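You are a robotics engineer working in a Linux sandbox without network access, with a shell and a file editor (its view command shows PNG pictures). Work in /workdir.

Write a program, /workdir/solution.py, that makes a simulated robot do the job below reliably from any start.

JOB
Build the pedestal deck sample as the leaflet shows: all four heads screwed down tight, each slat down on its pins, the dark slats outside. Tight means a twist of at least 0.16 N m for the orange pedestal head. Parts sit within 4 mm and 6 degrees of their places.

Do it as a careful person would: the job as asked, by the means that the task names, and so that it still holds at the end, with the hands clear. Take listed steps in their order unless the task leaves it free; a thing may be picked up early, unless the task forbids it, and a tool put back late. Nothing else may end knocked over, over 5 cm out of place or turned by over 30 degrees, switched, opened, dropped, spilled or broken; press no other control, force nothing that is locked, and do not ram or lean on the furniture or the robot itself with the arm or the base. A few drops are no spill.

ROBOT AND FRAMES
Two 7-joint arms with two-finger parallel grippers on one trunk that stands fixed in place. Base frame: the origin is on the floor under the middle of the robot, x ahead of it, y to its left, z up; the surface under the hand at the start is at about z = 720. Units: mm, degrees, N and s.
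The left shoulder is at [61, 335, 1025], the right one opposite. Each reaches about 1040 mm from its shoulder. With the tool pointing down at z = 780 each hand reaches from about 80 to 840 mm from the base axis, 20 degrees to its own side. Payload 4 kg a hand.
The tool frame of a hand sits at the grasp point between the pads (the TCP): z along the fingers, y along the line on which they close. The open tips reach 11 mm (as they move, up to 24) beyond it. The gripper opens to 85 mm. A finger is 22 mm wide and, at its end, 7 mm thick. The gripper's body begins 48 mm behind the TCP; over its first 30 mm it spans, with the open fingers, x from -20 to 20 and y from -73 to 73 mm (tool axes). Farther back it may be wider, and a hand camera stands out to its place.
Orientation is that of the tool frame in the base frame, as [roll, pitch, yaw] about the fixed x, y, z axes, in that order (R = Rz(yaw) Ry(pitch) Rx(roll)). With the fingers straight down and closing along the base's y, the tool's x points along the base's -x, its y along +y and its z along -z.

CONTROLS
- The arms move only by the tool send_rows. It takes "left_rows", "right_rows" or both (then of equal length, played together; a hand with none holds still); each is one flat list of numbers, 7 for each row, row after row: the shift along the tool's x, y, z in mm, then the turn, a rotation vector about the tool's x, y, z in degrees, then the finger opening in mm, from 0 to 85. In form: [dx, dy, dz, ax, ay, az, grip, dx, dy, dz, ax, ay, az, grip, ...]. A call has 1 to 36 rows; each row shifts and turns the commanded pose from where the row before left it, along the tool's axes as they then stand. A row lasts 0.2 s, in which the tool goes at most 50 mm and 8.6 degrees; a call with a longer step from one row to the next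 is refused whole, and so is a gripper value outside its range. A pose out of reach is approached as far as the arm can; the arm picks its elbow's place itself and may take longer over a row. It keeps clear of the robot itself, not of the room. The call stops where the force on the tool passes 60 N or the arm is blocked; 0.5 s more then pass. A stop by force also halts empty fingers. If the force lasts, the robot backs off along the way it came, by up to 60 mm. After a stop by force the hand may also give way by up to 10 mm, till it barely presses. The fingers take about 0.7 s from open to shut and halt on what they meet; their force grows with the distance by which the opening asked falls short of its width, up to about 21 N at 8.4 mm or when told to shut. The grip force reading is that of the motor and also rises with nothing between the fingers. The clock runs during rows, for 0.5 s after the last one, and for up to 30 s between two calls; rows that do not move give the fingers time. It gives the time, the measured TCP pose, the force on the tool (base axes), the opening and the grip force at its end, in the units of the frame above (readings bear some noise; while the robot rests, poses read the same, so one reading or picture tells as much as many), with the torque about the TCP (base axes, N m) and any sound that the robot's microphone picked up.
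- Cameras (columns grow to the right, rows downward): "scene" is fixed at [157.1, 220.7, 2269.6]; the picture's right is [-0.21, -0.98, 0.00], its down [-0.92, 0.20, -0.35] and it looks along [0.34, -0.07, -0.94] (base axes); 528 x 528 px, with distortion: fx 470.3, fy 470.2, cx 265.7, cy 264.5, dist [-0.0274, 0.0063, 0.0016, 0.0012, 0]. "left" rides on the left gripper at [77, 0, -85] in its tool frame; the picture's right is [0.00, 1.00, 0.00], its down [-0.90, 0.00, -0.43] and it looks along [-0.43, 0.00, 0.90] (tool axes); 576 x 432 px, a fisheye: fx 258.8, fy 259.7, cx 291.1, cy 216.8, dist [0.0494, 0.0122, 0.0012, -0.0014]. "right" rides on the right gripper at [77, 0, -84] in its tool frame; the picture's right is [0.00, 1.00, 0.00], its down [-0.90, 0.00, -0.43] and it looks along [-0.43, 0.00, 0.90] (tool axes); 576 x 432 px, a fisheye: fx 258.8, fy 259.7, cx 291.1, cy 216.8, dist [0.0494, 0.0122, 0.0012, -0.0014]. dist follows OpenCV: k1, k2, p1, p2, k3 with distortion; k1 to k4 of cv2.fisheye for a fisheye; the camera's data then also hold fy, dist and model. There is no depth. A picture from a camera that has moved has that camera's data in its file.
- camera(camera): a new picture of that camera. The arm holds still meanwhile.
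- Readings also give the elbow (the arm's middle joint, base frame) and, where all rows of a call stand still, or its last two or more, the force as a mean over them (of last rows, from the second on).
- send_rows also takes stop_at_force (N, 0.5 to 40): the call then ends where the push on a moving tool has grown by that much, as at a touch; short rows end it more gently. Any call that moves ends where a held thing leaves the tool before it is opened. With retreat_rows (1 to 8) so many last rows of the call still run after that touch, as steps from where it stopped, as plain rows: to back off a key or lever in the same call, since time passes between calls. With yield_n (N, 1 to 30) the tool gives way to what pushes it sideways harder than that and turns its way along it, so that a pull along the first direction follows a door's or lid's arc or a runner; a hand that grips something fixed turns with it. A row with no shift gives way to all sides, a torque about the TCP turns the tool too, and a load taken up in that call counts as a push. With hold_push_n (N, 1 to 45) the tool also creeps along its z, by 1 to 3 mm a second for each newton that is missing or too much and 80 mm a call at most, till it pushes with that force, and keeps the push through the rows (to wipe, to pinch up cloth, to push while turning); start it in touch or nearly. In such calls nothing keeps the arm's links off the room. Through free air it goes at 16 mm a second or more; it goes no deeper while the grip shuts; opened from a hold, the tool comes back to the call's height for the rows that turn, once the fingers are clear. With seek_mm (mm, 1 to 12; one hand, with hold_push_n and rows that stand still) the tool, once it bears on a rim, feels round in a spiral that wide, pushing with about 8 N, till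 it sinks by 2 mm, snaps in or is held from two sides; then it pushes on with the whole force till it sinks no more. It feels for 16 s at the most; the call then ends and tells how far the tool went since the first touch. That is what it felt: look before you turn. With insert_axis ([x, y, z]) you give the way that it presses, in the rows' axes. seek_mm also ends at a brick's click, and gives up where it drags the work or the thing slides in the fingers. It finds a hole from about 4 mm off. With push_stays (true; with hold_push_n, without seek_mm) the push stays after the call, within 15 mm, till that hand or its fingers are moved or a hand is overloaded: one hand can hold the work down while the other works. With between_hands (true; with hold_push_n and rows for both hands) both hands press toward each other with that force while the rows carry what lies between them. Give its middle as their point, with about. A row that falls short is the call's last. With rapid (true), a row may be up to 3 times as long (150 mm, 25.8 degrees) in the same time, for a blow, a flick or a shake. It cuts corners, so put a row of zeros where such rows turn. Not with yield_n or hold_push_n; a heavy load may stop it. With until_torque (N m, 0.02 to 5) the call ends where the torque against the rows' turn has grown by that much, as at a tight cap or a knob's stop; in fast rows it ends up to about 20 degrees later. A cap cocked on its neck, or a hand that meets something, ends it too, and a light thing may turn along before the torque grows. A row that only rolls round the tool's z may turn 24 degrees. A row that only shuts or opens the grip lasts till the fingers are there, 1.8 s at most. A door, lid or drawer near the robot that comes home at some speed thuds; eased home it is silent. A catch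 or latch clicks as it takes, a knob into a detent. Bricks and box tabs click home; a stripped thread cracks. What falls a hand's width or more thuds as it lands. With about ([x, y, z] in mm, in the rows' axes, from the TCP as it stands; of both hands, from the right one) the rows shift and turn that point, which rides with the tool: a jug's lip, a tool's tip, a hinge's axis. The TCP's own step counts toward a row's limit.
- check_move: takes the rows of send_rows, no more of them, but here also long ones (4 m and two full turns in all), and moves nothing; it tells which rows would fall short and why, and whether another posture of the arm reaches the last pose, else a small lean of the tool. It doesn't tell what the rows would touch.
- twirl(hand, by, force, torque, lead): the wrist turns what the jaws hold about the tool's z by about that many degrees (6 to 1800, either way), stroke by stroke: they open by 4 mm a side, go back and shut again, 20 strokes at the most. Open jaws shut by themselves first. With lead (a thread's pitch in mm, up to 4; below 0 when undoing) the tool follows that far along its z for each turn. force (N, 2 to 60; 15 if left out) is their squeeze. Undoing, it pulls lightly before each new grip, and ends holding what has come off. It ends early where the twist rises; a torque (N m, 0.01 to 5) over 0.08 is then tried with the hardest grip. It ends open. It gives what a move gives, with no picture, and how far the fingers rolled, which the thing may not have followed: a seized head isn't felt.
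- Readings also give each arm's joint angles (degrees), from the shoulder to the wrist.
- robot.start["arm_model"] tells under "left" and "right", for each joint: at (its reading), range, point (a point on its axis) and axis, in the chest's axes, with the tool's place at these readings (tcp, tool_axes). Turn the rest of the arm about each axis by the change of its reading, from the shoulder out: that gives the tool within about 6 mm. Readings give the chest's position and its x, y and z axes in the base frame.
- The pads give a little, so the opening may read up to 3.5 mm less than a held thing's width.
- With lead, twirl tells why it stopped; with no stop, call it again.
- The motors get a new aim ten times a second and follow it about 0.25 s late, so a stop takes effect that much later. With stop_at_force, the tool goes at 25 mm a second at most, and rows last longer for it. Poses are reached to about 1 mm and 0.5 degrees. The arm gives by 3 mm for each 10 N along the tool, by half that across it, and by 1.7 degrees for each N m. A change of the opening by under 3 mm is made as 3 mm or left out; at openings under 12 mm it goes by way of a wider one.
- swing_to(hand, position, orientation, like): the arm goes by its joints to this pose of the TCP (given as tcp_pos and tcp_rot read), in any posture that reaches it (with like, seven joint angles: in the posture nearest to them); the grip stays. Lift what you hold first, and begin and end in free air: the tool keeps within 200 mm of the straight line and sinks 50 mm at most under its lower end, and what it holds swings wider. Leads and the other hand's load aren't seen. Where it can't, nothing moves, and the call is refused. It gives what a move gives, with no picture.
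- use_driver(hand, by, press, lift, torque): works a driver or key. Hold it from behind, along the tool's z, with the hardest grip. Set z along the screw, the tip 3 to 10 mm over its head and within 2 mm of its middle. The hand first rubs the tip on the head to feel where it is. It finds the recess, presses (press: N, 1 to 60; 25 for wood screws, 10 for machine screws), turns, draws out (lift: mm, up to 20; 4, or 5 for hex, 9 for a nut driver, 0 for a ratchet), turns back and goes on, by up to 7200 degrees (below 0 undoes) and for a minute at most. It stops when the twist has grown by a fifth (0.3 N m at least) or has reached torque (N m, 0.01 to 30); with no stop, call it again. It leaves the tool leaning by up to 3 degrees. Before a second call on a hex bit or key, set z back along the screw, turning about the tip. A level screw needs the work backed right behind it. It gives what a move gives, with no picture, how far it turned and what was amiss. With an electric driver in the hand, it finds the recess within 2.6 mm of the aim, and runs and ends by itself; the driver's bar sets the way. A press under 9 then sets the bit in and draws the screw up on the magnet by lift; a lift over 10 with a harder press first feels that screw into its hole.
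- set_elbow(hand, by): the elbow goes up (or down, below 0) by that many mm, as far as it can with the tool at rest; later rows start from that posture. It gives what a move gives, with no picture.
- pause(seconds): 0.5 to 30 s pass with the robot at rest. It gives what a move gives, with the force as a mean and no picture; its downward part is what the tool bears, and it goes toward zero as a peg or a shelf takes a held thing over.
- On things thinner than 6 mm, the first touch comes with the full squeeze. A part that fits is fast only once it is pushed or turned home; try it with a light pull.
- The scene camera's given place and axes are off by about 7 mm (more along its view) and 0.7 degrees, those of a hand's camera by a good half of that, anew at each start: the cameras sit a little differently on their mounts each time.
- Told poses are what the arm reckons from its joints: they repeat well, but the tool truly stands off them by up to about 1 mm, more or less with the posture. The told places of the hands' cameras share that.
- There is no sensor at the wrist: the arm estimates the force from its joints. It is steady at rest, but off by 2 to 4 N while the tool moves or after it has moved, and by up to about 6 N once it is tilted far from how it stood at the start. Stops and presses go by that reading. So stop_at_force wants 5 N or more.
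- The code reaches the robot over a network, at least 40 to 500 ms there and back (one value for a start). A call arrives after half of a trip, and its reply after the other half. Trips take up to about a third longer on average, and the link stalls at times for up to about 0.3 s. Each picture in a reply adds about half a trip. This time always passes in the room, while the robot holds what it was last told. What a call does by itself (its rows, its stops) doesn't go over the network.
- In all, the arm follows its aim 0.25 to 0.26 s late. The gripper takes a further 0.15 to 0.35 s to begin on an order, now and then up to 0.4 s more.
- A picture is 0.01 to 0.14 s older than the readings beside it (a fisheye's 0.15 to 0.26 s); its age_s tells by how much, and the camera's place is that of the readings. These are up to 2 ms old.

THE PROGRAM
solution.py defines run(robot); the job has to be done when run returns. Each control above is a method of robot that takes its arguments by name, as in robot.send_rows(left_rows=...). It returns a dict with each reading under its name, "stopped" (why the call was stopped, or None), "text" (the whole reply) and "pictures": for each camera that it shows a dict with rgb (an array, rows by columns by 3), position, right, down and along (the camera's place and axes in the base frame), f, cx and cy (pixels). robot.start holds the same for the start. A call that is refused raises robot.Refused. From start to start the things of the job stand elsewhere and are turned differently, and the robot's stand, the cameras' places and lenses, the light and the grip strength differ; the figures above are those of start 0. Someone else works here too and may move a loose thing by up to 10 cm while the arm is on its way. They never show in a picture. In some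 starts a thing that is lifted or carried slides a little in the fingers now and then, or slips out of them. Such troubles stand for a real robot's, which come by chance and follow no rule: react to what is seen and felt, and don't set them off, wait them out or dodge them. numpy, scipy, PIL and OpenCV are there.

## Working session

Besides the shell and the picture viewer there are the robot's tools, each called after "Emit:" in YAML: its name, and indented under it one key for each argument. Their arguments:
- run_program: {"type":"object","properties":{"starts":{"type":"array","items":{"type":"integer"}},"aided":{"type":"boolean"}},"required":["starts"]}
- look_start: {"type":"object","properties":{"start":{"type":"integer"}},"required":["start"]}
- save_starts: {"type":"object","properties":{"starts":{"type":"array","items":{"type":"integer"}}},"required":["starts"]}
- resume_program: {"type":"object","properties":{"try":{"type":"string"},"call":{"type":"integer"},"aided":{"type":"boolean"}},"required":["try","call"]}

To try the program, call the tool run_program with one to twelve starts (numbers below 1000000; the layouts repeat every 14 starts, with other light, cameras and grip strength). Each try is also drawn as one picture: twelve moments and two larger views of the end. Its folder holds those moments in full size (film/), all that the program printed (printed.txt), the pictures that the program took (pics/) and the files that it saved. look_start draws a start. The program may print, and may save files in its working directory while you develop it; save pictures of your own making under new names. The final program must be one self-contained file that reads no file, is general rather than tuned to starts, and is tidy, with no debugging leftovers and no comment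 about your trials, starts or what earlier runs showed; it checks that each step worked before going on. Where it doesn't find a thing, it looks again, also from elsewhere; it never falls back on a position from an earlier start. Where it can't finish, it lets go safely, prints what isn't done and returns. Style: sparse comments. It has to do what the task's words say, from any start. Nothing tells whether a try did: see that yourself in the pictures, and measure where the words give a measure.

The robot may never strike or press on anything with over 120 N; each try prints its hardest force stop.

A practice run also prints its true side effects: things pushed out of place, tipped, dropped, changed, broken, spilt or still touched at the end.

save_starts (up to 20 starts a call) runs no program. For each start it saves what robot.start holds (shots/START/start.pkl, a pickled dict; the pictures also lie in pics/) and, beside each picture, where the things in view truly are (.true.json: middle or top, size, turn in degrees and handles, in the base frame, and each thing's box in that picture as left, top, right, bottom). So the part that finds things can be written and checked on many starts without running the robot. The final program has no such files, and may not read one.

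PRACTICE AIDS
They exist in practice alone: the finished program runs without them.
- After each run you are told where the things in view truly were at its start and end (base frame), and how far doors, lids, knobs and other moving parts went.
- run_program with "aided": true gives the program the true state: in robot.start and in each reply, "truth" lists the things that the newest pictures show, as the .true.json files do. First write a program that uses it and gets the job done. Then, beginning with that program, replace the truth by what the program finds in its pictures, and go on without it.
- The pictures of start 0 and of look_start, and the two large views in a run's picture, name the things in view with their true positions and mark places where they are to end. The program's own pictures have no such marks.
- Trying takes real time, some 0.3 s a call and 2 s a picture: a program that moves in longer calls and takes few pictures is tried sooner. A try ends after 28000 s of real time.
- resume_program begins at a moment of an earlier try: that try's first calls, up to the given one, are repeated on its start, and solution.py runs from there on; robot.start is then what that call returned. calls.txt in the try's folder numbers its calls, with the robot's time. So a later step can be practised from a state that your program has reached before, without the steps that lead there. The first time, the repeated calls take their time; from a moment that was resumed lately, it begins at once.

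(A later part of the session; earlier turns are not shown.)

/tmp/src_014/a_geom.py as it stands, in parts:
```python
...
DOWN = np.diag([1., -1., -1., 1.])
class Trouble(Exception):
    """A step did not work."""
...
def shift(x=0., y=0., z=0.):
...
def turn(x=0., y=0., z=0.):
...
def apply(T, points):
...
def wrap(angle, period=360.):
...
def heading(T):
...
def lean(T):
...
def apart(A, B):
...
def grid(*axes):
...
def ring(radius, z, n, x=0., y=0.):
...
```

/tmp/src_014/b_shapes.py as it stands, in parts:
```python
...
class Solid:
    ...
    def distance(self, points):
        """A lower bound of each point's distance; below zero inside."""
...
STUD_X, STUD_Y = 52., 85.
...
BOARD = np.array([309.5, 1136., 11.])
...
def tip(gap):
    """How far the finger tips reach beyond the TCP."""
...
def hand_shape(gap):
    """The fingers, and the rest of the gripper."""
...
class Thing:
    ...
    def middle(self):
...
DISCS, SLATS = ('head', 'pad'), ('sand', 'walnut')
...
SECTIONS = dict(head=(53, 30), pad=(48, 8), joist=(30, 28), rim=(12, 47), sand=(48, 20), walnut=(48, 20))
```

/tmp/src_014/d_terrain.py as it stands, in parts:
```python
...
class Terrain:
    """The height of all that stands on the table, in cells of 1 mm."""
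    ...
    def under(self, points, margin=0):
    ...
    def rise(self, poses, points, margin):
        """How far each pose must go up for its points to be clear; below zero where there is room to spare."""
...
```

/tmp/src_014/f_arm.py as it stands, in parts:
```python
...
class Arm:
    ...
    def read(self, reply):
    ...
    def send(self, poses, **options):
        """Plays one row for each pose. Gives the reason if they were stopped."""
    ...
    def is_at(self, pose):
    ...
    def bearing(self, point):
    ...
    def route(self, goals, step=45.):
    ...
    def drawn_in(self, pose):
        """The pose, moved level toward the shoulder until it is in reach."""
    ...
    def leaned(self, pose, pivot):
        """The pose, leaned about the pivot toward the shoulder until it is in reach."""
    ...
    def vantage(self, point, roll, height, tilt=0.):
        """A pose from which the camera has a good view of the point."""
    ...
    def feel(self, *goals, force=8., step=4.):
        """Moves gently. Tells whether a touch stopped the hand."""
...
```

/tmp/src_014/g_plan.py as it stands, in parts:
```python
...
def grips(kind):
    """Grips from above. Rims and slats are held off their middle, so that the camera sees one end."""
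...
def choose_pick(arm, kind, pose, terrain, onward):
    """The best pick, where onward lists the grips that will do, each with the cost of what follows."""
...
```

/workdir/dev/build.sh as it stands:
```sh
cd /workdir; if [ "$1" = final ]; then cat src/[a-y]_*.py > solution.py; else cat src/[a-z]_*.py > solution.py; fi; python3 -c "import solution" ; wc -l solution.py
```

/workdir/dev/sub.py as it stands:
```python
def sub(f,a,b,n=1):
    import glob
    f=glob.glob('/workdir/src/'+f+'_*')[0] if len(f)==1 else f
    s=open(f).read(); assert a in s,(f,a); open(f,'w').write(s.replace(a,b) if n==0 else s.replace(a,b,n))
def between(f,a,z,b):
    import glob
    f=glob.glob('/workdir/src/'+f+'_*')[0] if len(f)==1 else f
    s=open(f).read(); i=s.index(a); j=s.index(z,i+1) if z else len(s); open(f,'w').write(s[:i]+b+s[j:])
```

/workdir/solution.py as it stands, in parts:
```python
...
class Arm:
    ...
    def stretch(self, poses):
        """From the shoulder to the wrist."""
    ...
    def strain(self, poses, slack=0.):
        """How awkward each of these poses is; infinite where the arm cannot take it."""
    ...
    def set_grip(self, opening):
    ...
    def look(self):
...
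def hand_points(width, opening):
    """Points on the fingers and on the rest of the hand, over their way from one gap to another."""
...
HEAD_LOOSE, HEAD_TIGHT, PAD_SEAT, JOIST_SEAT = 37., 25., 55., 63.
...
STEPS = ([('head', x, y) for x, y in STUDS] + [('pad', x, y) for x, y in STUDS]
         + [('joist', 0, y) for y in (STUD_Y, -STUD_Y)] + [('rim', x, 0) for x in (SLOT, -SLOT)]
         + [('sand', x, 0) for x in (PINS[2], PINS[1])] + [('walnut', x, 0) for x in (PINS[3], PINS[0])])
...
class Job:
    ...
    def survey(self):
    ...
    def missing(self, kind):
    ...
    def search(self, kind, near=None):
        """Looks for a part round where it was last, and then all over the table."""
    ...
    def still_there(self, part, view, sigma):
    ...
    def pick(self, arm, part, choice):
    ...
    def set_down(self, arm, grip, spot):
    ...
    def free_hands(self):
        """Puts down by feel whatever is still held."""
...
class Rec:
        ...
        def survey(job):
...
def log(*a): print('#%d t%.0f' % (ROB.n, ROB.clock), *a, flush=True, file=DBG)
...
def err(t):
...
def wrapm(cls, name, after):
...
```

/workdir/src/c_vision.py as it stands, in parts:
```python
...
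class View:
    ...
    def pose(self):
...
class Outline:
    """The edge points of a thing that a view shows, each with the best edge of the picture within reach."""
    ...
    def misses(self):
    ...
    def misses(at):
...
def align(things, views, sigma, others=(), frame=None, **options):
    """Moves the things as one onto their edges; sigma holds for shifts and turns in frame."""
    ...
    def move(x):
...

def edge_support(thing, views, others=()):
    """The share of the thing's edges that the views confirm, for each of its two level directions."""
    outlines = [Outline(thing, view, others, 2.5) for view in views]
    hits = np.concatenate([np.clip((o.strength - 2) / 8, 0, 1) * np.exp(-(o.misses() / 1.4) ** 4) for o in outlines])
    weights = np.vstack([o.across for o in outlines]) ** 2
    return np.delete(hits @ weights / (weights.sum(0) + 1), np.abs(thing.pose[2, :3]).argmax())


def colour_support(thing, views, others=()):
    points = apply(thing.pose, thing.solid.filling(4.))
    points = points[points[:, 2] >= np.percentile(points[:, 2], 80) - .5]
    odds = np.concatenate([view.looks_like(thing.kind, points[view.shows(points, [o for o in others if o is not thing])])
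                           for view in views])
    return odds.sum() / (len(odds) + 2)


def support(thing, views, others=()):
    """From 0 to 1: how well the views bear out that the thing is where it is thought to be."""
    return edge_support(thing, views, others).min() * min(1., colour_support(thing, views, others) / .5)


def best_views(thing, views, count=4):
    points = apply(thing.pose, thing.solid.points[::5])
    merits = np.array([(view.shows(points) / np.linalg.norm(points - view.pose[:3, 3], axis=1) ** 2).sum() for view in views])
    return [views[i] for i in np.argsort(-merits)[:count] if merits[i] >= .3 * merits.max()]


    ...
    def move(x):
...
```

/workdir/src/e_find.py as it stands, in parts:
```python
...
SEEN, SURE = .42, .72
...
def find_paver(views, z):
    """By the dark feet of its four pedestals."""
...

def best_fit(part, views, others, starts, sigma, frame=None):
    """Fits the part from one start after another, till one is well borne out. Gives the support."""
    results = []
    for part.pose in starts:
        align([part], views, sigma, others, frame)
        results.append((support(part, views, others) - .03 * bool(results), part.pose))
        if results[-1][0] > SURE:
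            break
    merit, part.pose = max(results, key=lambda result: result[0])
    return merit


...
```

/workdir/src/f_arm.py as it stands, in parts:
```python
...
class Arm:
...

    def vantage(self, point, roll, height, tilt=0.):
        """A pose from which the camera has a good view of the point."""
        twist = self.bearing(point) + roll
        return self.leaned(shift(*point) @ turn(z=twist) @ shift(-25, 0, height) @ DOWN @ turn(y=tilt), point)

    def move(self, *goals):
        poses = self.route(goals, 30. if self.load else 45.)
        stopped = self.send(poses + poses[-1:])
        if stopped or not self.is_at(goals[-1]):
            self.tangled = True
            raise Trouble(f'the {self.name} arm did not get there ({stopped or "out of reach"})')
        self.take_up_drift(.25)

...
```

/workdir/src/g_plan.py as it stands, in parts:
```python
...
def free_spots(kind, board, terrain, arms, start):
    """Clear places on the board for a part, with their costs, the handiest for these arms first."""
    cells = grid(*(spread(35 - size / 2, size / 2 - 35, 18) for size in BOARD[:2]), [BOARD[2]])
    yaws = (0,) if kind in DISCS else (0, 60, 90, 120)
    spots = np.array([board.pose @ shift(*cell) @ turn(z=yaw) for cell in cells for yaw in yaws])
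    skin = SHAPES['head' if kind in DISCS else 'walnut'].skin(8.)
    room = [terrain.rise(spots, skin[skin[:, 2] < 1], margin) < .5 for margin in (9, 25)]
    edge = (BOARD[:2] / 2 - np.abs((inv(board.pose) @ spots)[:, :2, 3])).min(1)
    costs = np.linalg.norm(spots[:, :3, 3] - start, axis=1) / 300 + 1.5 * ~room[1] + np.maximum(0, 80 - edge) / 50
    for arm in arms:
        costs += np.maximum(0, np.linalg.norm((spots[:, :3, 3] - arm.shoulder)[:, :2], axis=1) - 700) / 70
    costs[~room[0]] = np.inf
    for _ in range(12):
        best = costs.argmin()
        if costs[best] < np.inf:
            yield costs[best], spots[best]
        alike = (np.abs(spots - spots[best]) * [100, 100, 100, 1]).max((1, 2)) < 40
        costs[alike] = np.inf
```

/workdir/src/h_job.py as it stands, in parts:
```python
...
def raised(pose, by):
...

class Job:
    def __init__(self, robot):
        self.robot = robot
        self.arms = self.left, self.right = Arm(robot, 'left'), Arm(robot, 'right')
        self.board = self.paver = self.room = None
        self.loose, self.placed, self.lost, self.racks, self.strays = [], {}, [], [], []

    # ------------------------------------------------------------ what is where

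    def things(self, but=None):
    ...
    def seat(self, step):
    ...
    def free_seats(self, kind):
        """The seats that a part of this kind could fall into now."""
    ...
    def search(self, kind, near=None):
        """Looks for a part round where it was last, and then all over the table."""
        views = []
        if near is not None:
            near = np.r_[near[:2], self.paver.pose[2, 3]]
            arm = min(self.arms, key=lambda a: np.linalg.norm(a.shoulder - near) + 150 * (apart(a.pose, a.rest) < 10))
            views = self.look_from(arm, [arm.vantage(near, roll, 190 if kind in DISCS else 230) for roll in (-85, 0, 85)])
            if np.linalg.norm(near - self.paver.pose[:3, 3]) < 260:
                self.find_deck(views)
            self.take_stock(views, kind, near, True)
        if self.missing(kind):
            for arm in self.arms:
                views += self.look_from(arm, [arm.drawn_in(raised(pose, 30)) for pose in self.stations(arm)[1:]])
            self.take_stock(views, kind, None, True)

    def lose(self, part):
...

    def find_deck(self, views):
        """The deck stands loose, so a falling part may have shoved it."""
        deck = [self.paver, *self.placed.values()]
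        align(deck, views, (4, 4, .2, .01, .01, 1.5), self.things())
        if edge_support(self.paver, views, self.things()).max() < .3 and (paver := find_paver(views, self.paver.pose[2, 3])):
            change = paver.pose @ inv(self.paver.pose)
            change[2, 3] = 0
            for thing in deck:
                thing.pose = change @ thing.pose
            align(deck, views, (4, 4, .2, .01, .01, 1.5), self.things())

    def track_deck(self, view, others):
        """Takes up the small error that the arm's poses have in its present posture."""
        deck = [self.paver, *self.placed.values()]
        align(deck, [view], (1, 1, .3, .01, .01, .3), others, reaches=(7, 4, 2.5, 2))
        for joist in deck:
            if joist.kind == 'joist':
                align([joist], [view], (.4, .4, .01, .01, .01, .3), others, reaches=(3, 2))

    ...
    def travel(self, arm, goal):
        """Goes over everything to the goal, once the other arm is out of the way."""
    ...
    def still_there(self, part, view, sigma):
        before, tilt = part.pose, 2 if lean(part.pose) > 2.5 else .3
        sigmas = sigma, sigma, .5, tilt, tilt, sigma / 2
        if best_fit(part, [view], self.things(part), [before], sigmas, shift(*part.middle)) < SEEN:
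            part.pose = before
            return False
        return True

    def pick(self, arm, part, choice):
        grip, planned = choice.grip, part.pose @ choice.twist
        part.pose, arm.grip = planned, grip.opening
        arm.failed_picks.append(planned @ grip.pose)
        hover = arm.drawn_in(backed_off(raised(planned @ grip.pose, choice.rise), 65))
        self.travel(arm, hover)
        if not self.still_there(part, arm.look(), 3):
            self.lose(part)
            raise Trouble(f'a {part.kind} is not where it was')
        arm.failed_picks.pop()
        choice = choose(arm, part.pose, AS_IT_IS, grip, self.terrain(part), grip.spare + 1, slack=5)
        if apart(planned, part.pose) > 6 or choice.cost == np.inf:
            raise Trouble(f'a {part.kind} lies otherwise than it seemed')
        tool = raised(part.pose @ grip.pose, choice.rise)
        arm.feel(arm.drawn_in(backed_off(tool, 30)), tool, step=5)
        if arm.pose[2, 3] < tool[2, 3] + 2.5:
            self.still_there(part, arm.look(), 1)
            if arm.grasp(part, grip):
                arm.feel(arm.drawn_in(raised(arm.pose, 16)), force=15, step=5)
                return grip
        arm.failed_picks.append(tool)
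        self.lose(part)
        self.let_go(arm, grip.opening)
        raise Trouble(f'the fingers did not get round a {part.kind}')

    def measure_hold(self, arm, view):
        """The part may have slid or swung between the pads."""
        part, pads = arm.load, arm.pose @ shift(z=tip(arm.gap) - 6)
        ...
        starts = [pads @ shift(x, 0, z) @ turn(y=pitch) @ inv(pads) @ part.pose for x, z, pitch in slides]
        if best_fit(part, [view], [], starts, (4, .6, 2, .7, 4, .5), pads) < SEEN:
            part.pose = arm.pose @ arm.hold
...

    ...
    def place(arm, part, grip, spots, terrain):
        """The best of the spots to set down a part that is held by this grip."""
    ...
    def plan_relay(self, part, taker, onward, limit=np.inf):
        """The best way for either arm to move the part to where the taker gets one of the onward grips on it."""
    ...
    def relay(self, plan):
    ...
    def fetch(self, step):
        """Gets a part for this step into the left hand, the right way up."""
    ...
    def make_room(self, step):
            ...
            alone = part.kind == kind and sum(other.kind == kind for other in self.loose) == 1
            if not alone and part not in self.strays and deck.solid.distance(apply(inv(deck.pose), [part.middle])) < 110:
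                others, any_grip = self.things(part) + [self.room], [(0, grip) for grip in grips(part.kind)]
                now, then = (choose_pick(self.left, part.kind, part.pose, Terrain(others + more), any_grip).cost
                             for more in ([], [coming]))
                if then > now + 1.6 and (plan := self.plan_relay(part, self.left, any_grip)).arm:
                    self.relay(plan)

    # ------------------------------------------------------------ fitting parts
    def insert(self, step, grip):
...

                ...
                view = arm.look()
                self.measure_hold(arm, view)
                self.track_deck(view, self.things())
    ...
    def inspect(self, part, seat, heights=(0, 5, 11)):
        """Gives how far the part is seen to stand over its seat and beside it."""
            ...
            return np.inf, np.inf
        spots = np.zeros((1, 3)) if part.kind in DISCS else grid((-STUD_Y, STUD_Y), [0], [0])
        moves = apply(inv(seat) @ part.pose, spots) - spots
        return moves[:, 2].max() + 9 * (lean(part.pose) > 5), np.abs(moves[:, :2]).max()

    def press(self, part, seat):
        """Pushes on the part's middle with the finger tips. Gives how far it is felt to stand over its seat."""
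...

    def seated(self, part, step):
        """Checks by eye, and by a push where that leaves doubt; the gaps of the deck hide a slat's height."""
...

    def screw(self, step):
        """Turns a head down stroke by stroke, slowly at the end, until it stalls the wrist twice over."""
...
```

```bash
cd /workdir; python3 - <<'E'
exec(open('dev/sub.py').read())
# lenient support
between('c','def edge_support(','def colour_support(','''def edge_support(thing, views, others=(), unseen=0.):
    """The share of the thing's edges that the views confirm, for each of its two level directions."""
    outlines = [Outline(thing, view, others, 2.5) for view in views]
    hits = np.concatenate([np.clip((o.strength - 2) / 8, 0, 1) * np.exp(-(o.misses() / 1.4) ** 4) for o in outlines])
    weights = np.vstack([o.across for o in outlines]) ** 2
    return np.delete((hits @ weights + [unseen, 0, 0]) / (weights.sum(0) + 1), np.abs(thing.pose[2, :3]).argmax())


''')
between('c','def support(','def best_views(','''def support(thing, views, others=(), unseen=0.):
    """From 0 to 1: how well the views bear out the thing's pose. Ends that are out of sight count as unseen."""
    return edge_support(thing, views, others, unseen).min() * min(1., colour_support(thing, views, others) / .5)


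''')
sub('e','def best_fit(part, views, others, starts, sigma, frame=None):','def best_fit(part, views, others, starts, sigma, frame=None, unseen=0.):')
sub('e','support(part, views, others) - .03 * bool(results)','support(part, views, others, unseen) - .03 * bool(results)')
sub('h','[before], sigmas, shift(*part.middle)) < SEEN','[before], sigmas, shift(*part.middle), unseen=1) < SEEN')
sub('h','def measure_hold(self, arm, view):','def measure_hold(self, arm, view, unseen=1.):')
sub('h','(4, .6, 2, .7, 4, .5), pads) < SEEN','(4, .6, 2, .7, 4, .5), pads, unseen) < SEEN')
sub('h','self.measure_hold(arm, view)','self.measure_hold(arm, view, unseen=0)')
# move: second go
sub('f','''        stopped = self.send(poses + poses[-1:])
        if stopped or''','''        stopped = self.send(poses + poses[-1:])
        if not stopped and not self.is_at(goals[-1]) and apart(self.pose, goals[-1]) < 20:
            stopped = self.feel(goals[-1]) and 'a touch'
        if stopped or''')
sub('f','def vantage(self, point, roll, height, tilt=0.):','def vantage(self, point, roll, height, tilt=0., aside=-25.):')
sub('f','shift(-25, 0, height)','shift(aside, 0, height)')
sub('h','''[arm.vantage(near, roll, 190 if kind in DISCS else 230) for roll in (-85, 0, 85)])''','''[arm.vantage(near, roll, 180 if kind in DISCS else 220, 0, aside)
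                                         for roll, aside in ((-100, 35), (0, 0), (100, 35))])''')
between('h','    def find_deck(','    def track_deck(','''    def find_deck(self, views):
        """The deck stands loose, so it may have been shoved."""
        deck, sigma = [self.paver, *self.placed.values()], (4, 4, .2, .01, .01, 1.5)
        align(deck, views, sigma, self.things())
        merit = edge_support(self.paver, views, deck).min()
        if merit < .55 and (paver := find_paver(views, self.paver.pose[2, 3])):
            change = paver.pose @ inv(self.paver.pose)
            moved = [Thing(thing.kind, raised(change, -change[2, 3]) @ thing.pose) for thing in deck]
            align(moved, views, sigma, moved)
            if edge_support(moved[0], views, moved).min() > merit + .1:
                for thing, new in zip(deck, moved):
                    thing.pose = new.pose

''')
between('h','    def press(','    def seated(','''    def touch(self, arm, point, twist, opening):
        """Sets the finger tips down on a point. Gives how far over it they came to bear."""
        arm.grip = opening
        tool = arm.leaned(shift(*point) @ turn(z=twist) @ DOWN @ shift(z=-tip(opening)), point)
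        self.travel(arm, arm.drawn_in(raised(tool, 35)))
        arm.move(arm.drawn_in(raised(tool, 20)))
        arm.feel(raised(tool, -12), force=9, step=2)
        return apply(arm.pose, hand_shape(opening)[0].corners)[:, 2].min() - point[2]

    def press(self, part, seat):
        """Pushes on the part's middle. Gives how far it is felt to stand over its seat."""
        arm, top = self.left, apply(seat, (0, 0, SECTIONS[part.kind][1]))
        twist = arm.bearing(top) + wrap(heading(seat) - arm.bearing(top), 180) * (part.kind not in DISCS)
        high = self.touch(arm, top, twist, 28 if part.kind in DISCS else 0 if part.kind == 'rim' else 14)
        arm.grip = 70
        arm.move(arm.drawn_in(raised(arm.pose, 50)))
        return high if high > -5 else np.inf

''')
between('h','    def seated(','    def screw(','''    def seated(self, part, step, fell_in):
        """Checks by eye, and by a push where that leaves doubt; the gaps of the deck hide a slat's height."""
        high, beside = (np.inf, 0) if fell_in or part.kind in SLATS else self.inspect(part, self.seat(step))
        if high > 2.2 and beside < 5:
            high = self.press(part, self.seat(step))
            if high < 2.2:
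                _, beside = self.inspect(part, self.seat(step), heights=[0])
        return high < 2.2 and beside < 3.5

    def fit_part(self, step):
        fell_in = [part for part in self.loose if part.kind == step[0] and off_seat(part, self.seat(step))[1] < 3.5
                   and lean(part.pose) < 12 and self.pushes[step] < 2]
        self.pushes[step] += 1
        if fell_in:
            part = fell_in[0]
        else:
            grip = self.fetch(step)
            part, self.pushes[step] = self.left.load, 0
            self.insert(step, grip)
        if not self.seated(part, step, fell_in):
            self.lose(part)
            raise Trouble(f'a {part.kind} does not sit right')
        self.loose.remove(part)
        self.placed[step] = part

''')
sub('h','''        spots = np.zeros((1, 3)) if part.kind in DISCS else grid((-STUD_Y, STUD_Y), [0], [0])
        moves = apply(inv(seat) @ part.pose, spots) - spots
        return moves[:, 2].max() + 9 * (lean(part.pose) > 5), np.abs(moves[:, :2]).max()
''','''        return off_seat(part, seat)
''')
sub('h','''class Job:''','''def off_seat(part, seat):
    """How far a part stands over a seat and beside it."""
    spots = np.zeros((1, 3)) if part.kind in DISCS else grid((-STUD_Y, STUD_Y), [0], [0])
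    moves = apply(inv(seat) @ part.pose, spots) - spots * np.sign(seat[:3, 0] @ part.pose[:3, 0])
    return moves[:, 2].max() + 9 * (lean(part.pose) > 5), np.abs(moves[:, :2]).max()


class Job:''')
sub('h','''self.strays = [], {}, [], [], []
''','''self.strays = [], {}, [], [], []
        self.pushes = collections.Counter()
''')
sub('h','''        else:
            self.lose(part)
        raise Trouble(f'a {part.kind} lies awkwardly')
''','''        else:
            self.drag(part)
        raise Trouble(f'a {part.kind} lies awkwardly')

    def drag(self, part):
        """Slides a part that offers no grip under the finger tips: into a seat next to it, or to a freer place."""
        arm = min(self.arms, key=lambda a: np.linalg.norm(a.shoulder - part.middle))
        terrain, skin = self.terrain(part), part.solid.skin(4.)

        def hindrance(way):
            poses = np.array([shift(*way * share) @ part.pose for share in np.linspace(0, 1, 7)])
            climb = terrain.rise(poses, skin, 0)
            points = apply(poses[-1], skin)
            crowd = np.mean([terrain.under(points, margin) > part.middle[2] for margin in (5, 10, 15, 22)])
            return (climb.max() > max(climb[0], 0) + 3) + (terrain.under(points) <= terrain.table).mean() + crowd

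        ways = [(seat @ inv(part.pose) @ [*part.middle, 1])[:3] - part.middle for seat in self.free_seats(part.kind)
                if off_seat(part, seat)[1] < 30 and lean(part.pose) < 35]
        way = min(ways or np.vstack([ring(length, 0, 24) for length in (12, 20, 32)]), key=hindrance) * [1, 1, 0]
        top = np.r_[part.middle[:2], Terrain([self.board, part]).under(part.middle, 7)]
        twist = arm.bearing(top) + wrap(heading(part.pose) - arm.bearing(top), 180)
        if abs(self.touch(arm, top, twist, 0)) < 8:
            goal = shift(*way) @ arm.aim
            arm.send([arm.aim] * 3 + arm.route([goal], 3) + [goal], hold_push_n=8)
        self.lose(part)
        arm.aim = arm.pose
        arm.move(arm.drawn_in(raised(arm.pose, 40)))
''')
sub('h','''            if not alone and part not in self.strays and deck.solid.distance(apply(inv(deck.pose), [part.middle])) < 110:
                others, any_grip = self.things(part) + [self.room], [(0, grip) for grip in grips(part.kind)]
                now, then = (choose_pick(self.left, part.kind, part.pose, Terrain(others + more), any_grip).cost
                             for more in ([], [coming]))
                if then > now + 1.6 and (plan := self.plan_relay(part, self.left, any_grip)).arm:
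                    self.relay(plan)
''','''            gap = deck.solid.distance(apply(inv(deck.pose), points := apply(part.pose, part.solid.skin(8.)))).min()
            aloft = points[:, 2].min() > deck.pose[2, 3] + 5 or gap < 0 and part in self.strays
            if part.kind == kind and (alone or part in self.strays) or gap > 85 and not aloft:
                continue
            others, any_grip = self.things(part) + [self.room], [(0, grip) for grip in grips(part.kind)]
            now, then = (choose_pick(self.left, part.kind, part.pose, Terrain(others + more), any_grip).cost
                         for more in ([], [coming]))
            if (aloft or then > now + 1.6) and (plan := self.plan_relay(part, self.left, any_grip)).arm:
                self.relay(plan)
''')
sub('g','''    edge = (BOARD[:2] / 2 - np.abs((inv(board.pose) @ spots)[:, :2, 3])).min(1)
    costs = np.linalg.norm(spots[:, :3, 3] - start, axis=1) / 300 + 1.5 * ~room[1] + np.maximum(0, 80 - edge) / 50
''','''    on_board = np.abs(inv(board.pose) @ spots)
    extent = on_board[:, :2, 3] + np.maximum(80, on_board[:, :2, 0] * 130 * (kind not in DISCS))
    overhang = (extent - BOARD[:2] / 2).max(1).clip(0)
    costs = np.linalg.norm(spots[:, :3, 3] - start, axis=1) / 300 + 1.5 * ~room[1] + overhang / 50 + 5 * (overhang > 45)
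''')
E
cat /tmp/rp14.txt; export OMP_NUM_THREADS=1 OPENBLAS_NUM_THREADS=1; timeout 560 python3 dev/sb.py '014_start[23][278]' 2>&1 | sed -E 's/array//g; s/ +/ /g; s/\.0//g'
```

```text
start28 36 head true [([587, -235, 757], 0)] found [(([-1.4, 0.2, -0.6, 0. , 0. , 0. ]), 0.87)] 5s
start28 50 head true [([734, 252, 791], 31)] found [(([ 0.4, 0.1, -0.2, 0. , 31.6, 31. ]), 0.94)] 6s
start28 103 head true [([668, -144, 757], 0)] found [(([ 0.1, 0. , -0.7, 0. , 0. , 0. ]), 0.9), (([ 72.6, 416.6, 12.5, 0. , 168.2, 0. ]), 0.87)] 4s
start28 194 head true [([667, -145, 757], 0)] found [(([ 0.1, -0.3, -0.9, 0. , 0. , 0. ]), 0.88)] 4s
start37 369 rim true [([801, 182, 818], 0)] found [(([-1.1, -0.5, -0.8, 0.4, 0.4, 0. ]), 0.86)] 19s
start37 386 rim true [([574, 182, 818], 0)] found [(([-0.9, 0.2, -0.9, 0.4, 0.5, 0. ]), 0.88)] 15s
start37 401 walnut true [([675, 377, 741], 0)] found [(([-0.5, -0.2, -1.7, 0.3, 1.6, 0. ]), 0.86)] 9s
start37 433 sand true [([679, 598, 741], 0)] found [(([-1.5, -0.3, -1.5, -0.3, 2.7, 0. ]), 0.92)] 10s
```

```bash
cd /workdir; cat > dev/x_tumble.py <<'E'

PLANS = []
def _seat(self, step):
    kind, x, y = step
    if kind in ('head', 'pad', 'joist'): return self.paver.pose @ shift(x, y, dict(head=HEAD_LOOSE, pad=PAD_SEAT, joist=JOIST_SEAT)[kind])
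    return self.paver.pose @ shift(x, y, JOIST_SEAT + (.5 if kind == 'rim' else 28)) @ turn(z=90)
Job.seat = _seat
wrapm(Job, 'drag', lambda *a: 'done'); wrapm(Job, 'touch', lambda j, r, *a: '%.1f' % r)
def upset(job, kind, how):
    options = []
    for part in job.loose:
        if part.kind == kind:
            for arm in job.arms:
                c = choose_pick(arm, kind, part.pose, job.terrain(part), [(0, g) for g in grips(kind)]); options.append((c.cost + RNG.random(), arm, part, c))
    _, arm, part, c = min(options, key=lambda o: o[0])
    grip = job.pick(arm, part, c); terrain = job.terrain(part); skin = part.solid.skin(4.)
    hand = np.vstack(hand_points(grip.width, min(grip.width + 30, 85)))
    for i in range(3000):
        roll, high = RNG.choice([-1, 1]) * RNG.uniform(40, 62) * (how == 'roll'), RNG.uniform(10, 45)
        y = RNG.uniform(-450, 150) if kind in ('head', 'pad', 'joist') else RNG.uniform(-60, 400)
        if how == 'deck': y = RNG.uniform(-110, 110)
        pose = job.paver.pose @ shift(RNG.uniform(-60, 60), y, 0) @ turn(z=RNG.uniform(0, 360)) @ turn(x=roll)
        if how == 'beside':
            other = RNG.choice([o for o in job.loose if o is not part and o.kind in SLATS]); high = 22
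            pose = other.pose @ shift(RNG.uniform(-9, 9), RNG.choice([-1, 1]) * RNG.uniform(51, 57)) @ turn(z=RNG.choice([0, 180]))
            if terrain.rise(pose[None], skin, 1)[0] > 4 and i < 200: continue
        pose = raised(pose, terrain.rise(pose[None], skin, 1)[0] + high); tool = pose @ inv(arm.hold)
        tool = raised(tool, max(0, terrain.rise(tool[None], hand, 5)[0] + 5))
        if np.isfinite(arm.strain(tool[None], 7)[0]) and np.linalg.norm(arm.stretch(tool)) < 715: break
    job.travel(arm, tool); arm.load = None; arm.set_grip(min(grip.width + 30, 85)); arm.move(arm.drawn_in(arm.pose @ shift(z=-50)))
    log('INJECTED', kind, how, part.middle.round(), round(roll), round(high)); job.lose(part)
def _run(robot):
    job = Job(robot); job.survey()
    plan = PLANS[int(round(robot.start['pictures']['left']['cx'] * 1000)) % len(PLANS)]; print(plan)
    for kind, how in plan:
        step = next(s for s in STEPS if s[0] == kind); t0 = ROB.clock; log('STEP', kind, how); job.strays = []
        try: upset(job, kind, how)
        except Trouble as e:
            print('upset failed', e)
            if isinstance(e, Slipped): job.lose(e.part)
        for _ in range(6):
            try:
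                job.free_hands()
                while job.lost: part = job.lost.pop(); job.search(part.kind, part.middle)
                if job.missing(kind): print(kind, how, 'LOST'); break
                grip = job.fetch(step); arm = job.left; part = arm.load
                job.set_down(arm, grip, job.place(arm, part, grip, list(job.spots(part, {arm})[0]), job.terrain(part)).spot)
                job.still_there(part, arm.look(), 2); print(kind, how, 'OK', round(ROB.clock - t0), err(part).split('|')[-1]); break
            except (Trouble, robot.Refused) as e:
                print('   ', e)
                if isinstance(e, Slipped): job.lose(e.part)
        else: print(kind, how, 'FAILED'); break
        if ROB.clock > STOP: break
E
sh dev/build.sh; cat dev/x_tumble.py >> solution.py; cat >> solution.py <<'E'
LIMIT, STOP = 620, 400
PLANS += [[('sand','beside'),('sand','roll'),('walnut','roll'),('sand','deck'),('walnut','deck')],
          [('rim','roll'),('walnut','beside'),('rim','deck'),('rim','roll')],
          [('joist','roll'),('joist','deck'),('joist','roll'),('joist','deck')],
          [('pad','deck'),('head','roll'),('pad','deck'),('head','deck'),('pad','roll'),('head','deck')],
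          [('head','deck'),('pad','deck'),('pad','deck'),('head','roll'),('pad','deck'),('head','deck')]]
E
export OMP_NUM_THREADS=1 OPENBLAS_NUM_THREADS=1; NEW=1 timeout 300 python3 dev/rp.py 014_start33 2>&1 | tail -8 | cut -c1-200; cat /tmp/rp14.txt; ls runs/014*/cases.pkl | wc -l
```

```text
1778 solution.py
      pad at [ 529.3 -292.5  734.4] yaw 0.0 lean 0.0 | err [ 0.3  0.5 -0.6] yaw 0.0 tilt 0
      pad at [ 646.6 -369.7  734.4] yaw 0.0 lean 0.0 | err [ 0.6  0.3 -0.6] yaw 0.0 tilt 0
[('sand', 'beside'), ('sand', 'roll'), ('walnut', 'roll'), ('sand', 'deck'), ('walnut', 'deck')]
#26 t44 STEP sand beside
#27 t61     l 12 to [701.8 458.8 818.6] err [ -11.5 -608.5    3. ] 30.6 gap 69.2 F [2.0, 0.1, 0.7] j [-12  24  69 -12] t -0.09
#27 t61 !! travel the left arm did not get there (out of reach)
upset failed the left arm did not get there (out of reach)
diverged at 28
6
```

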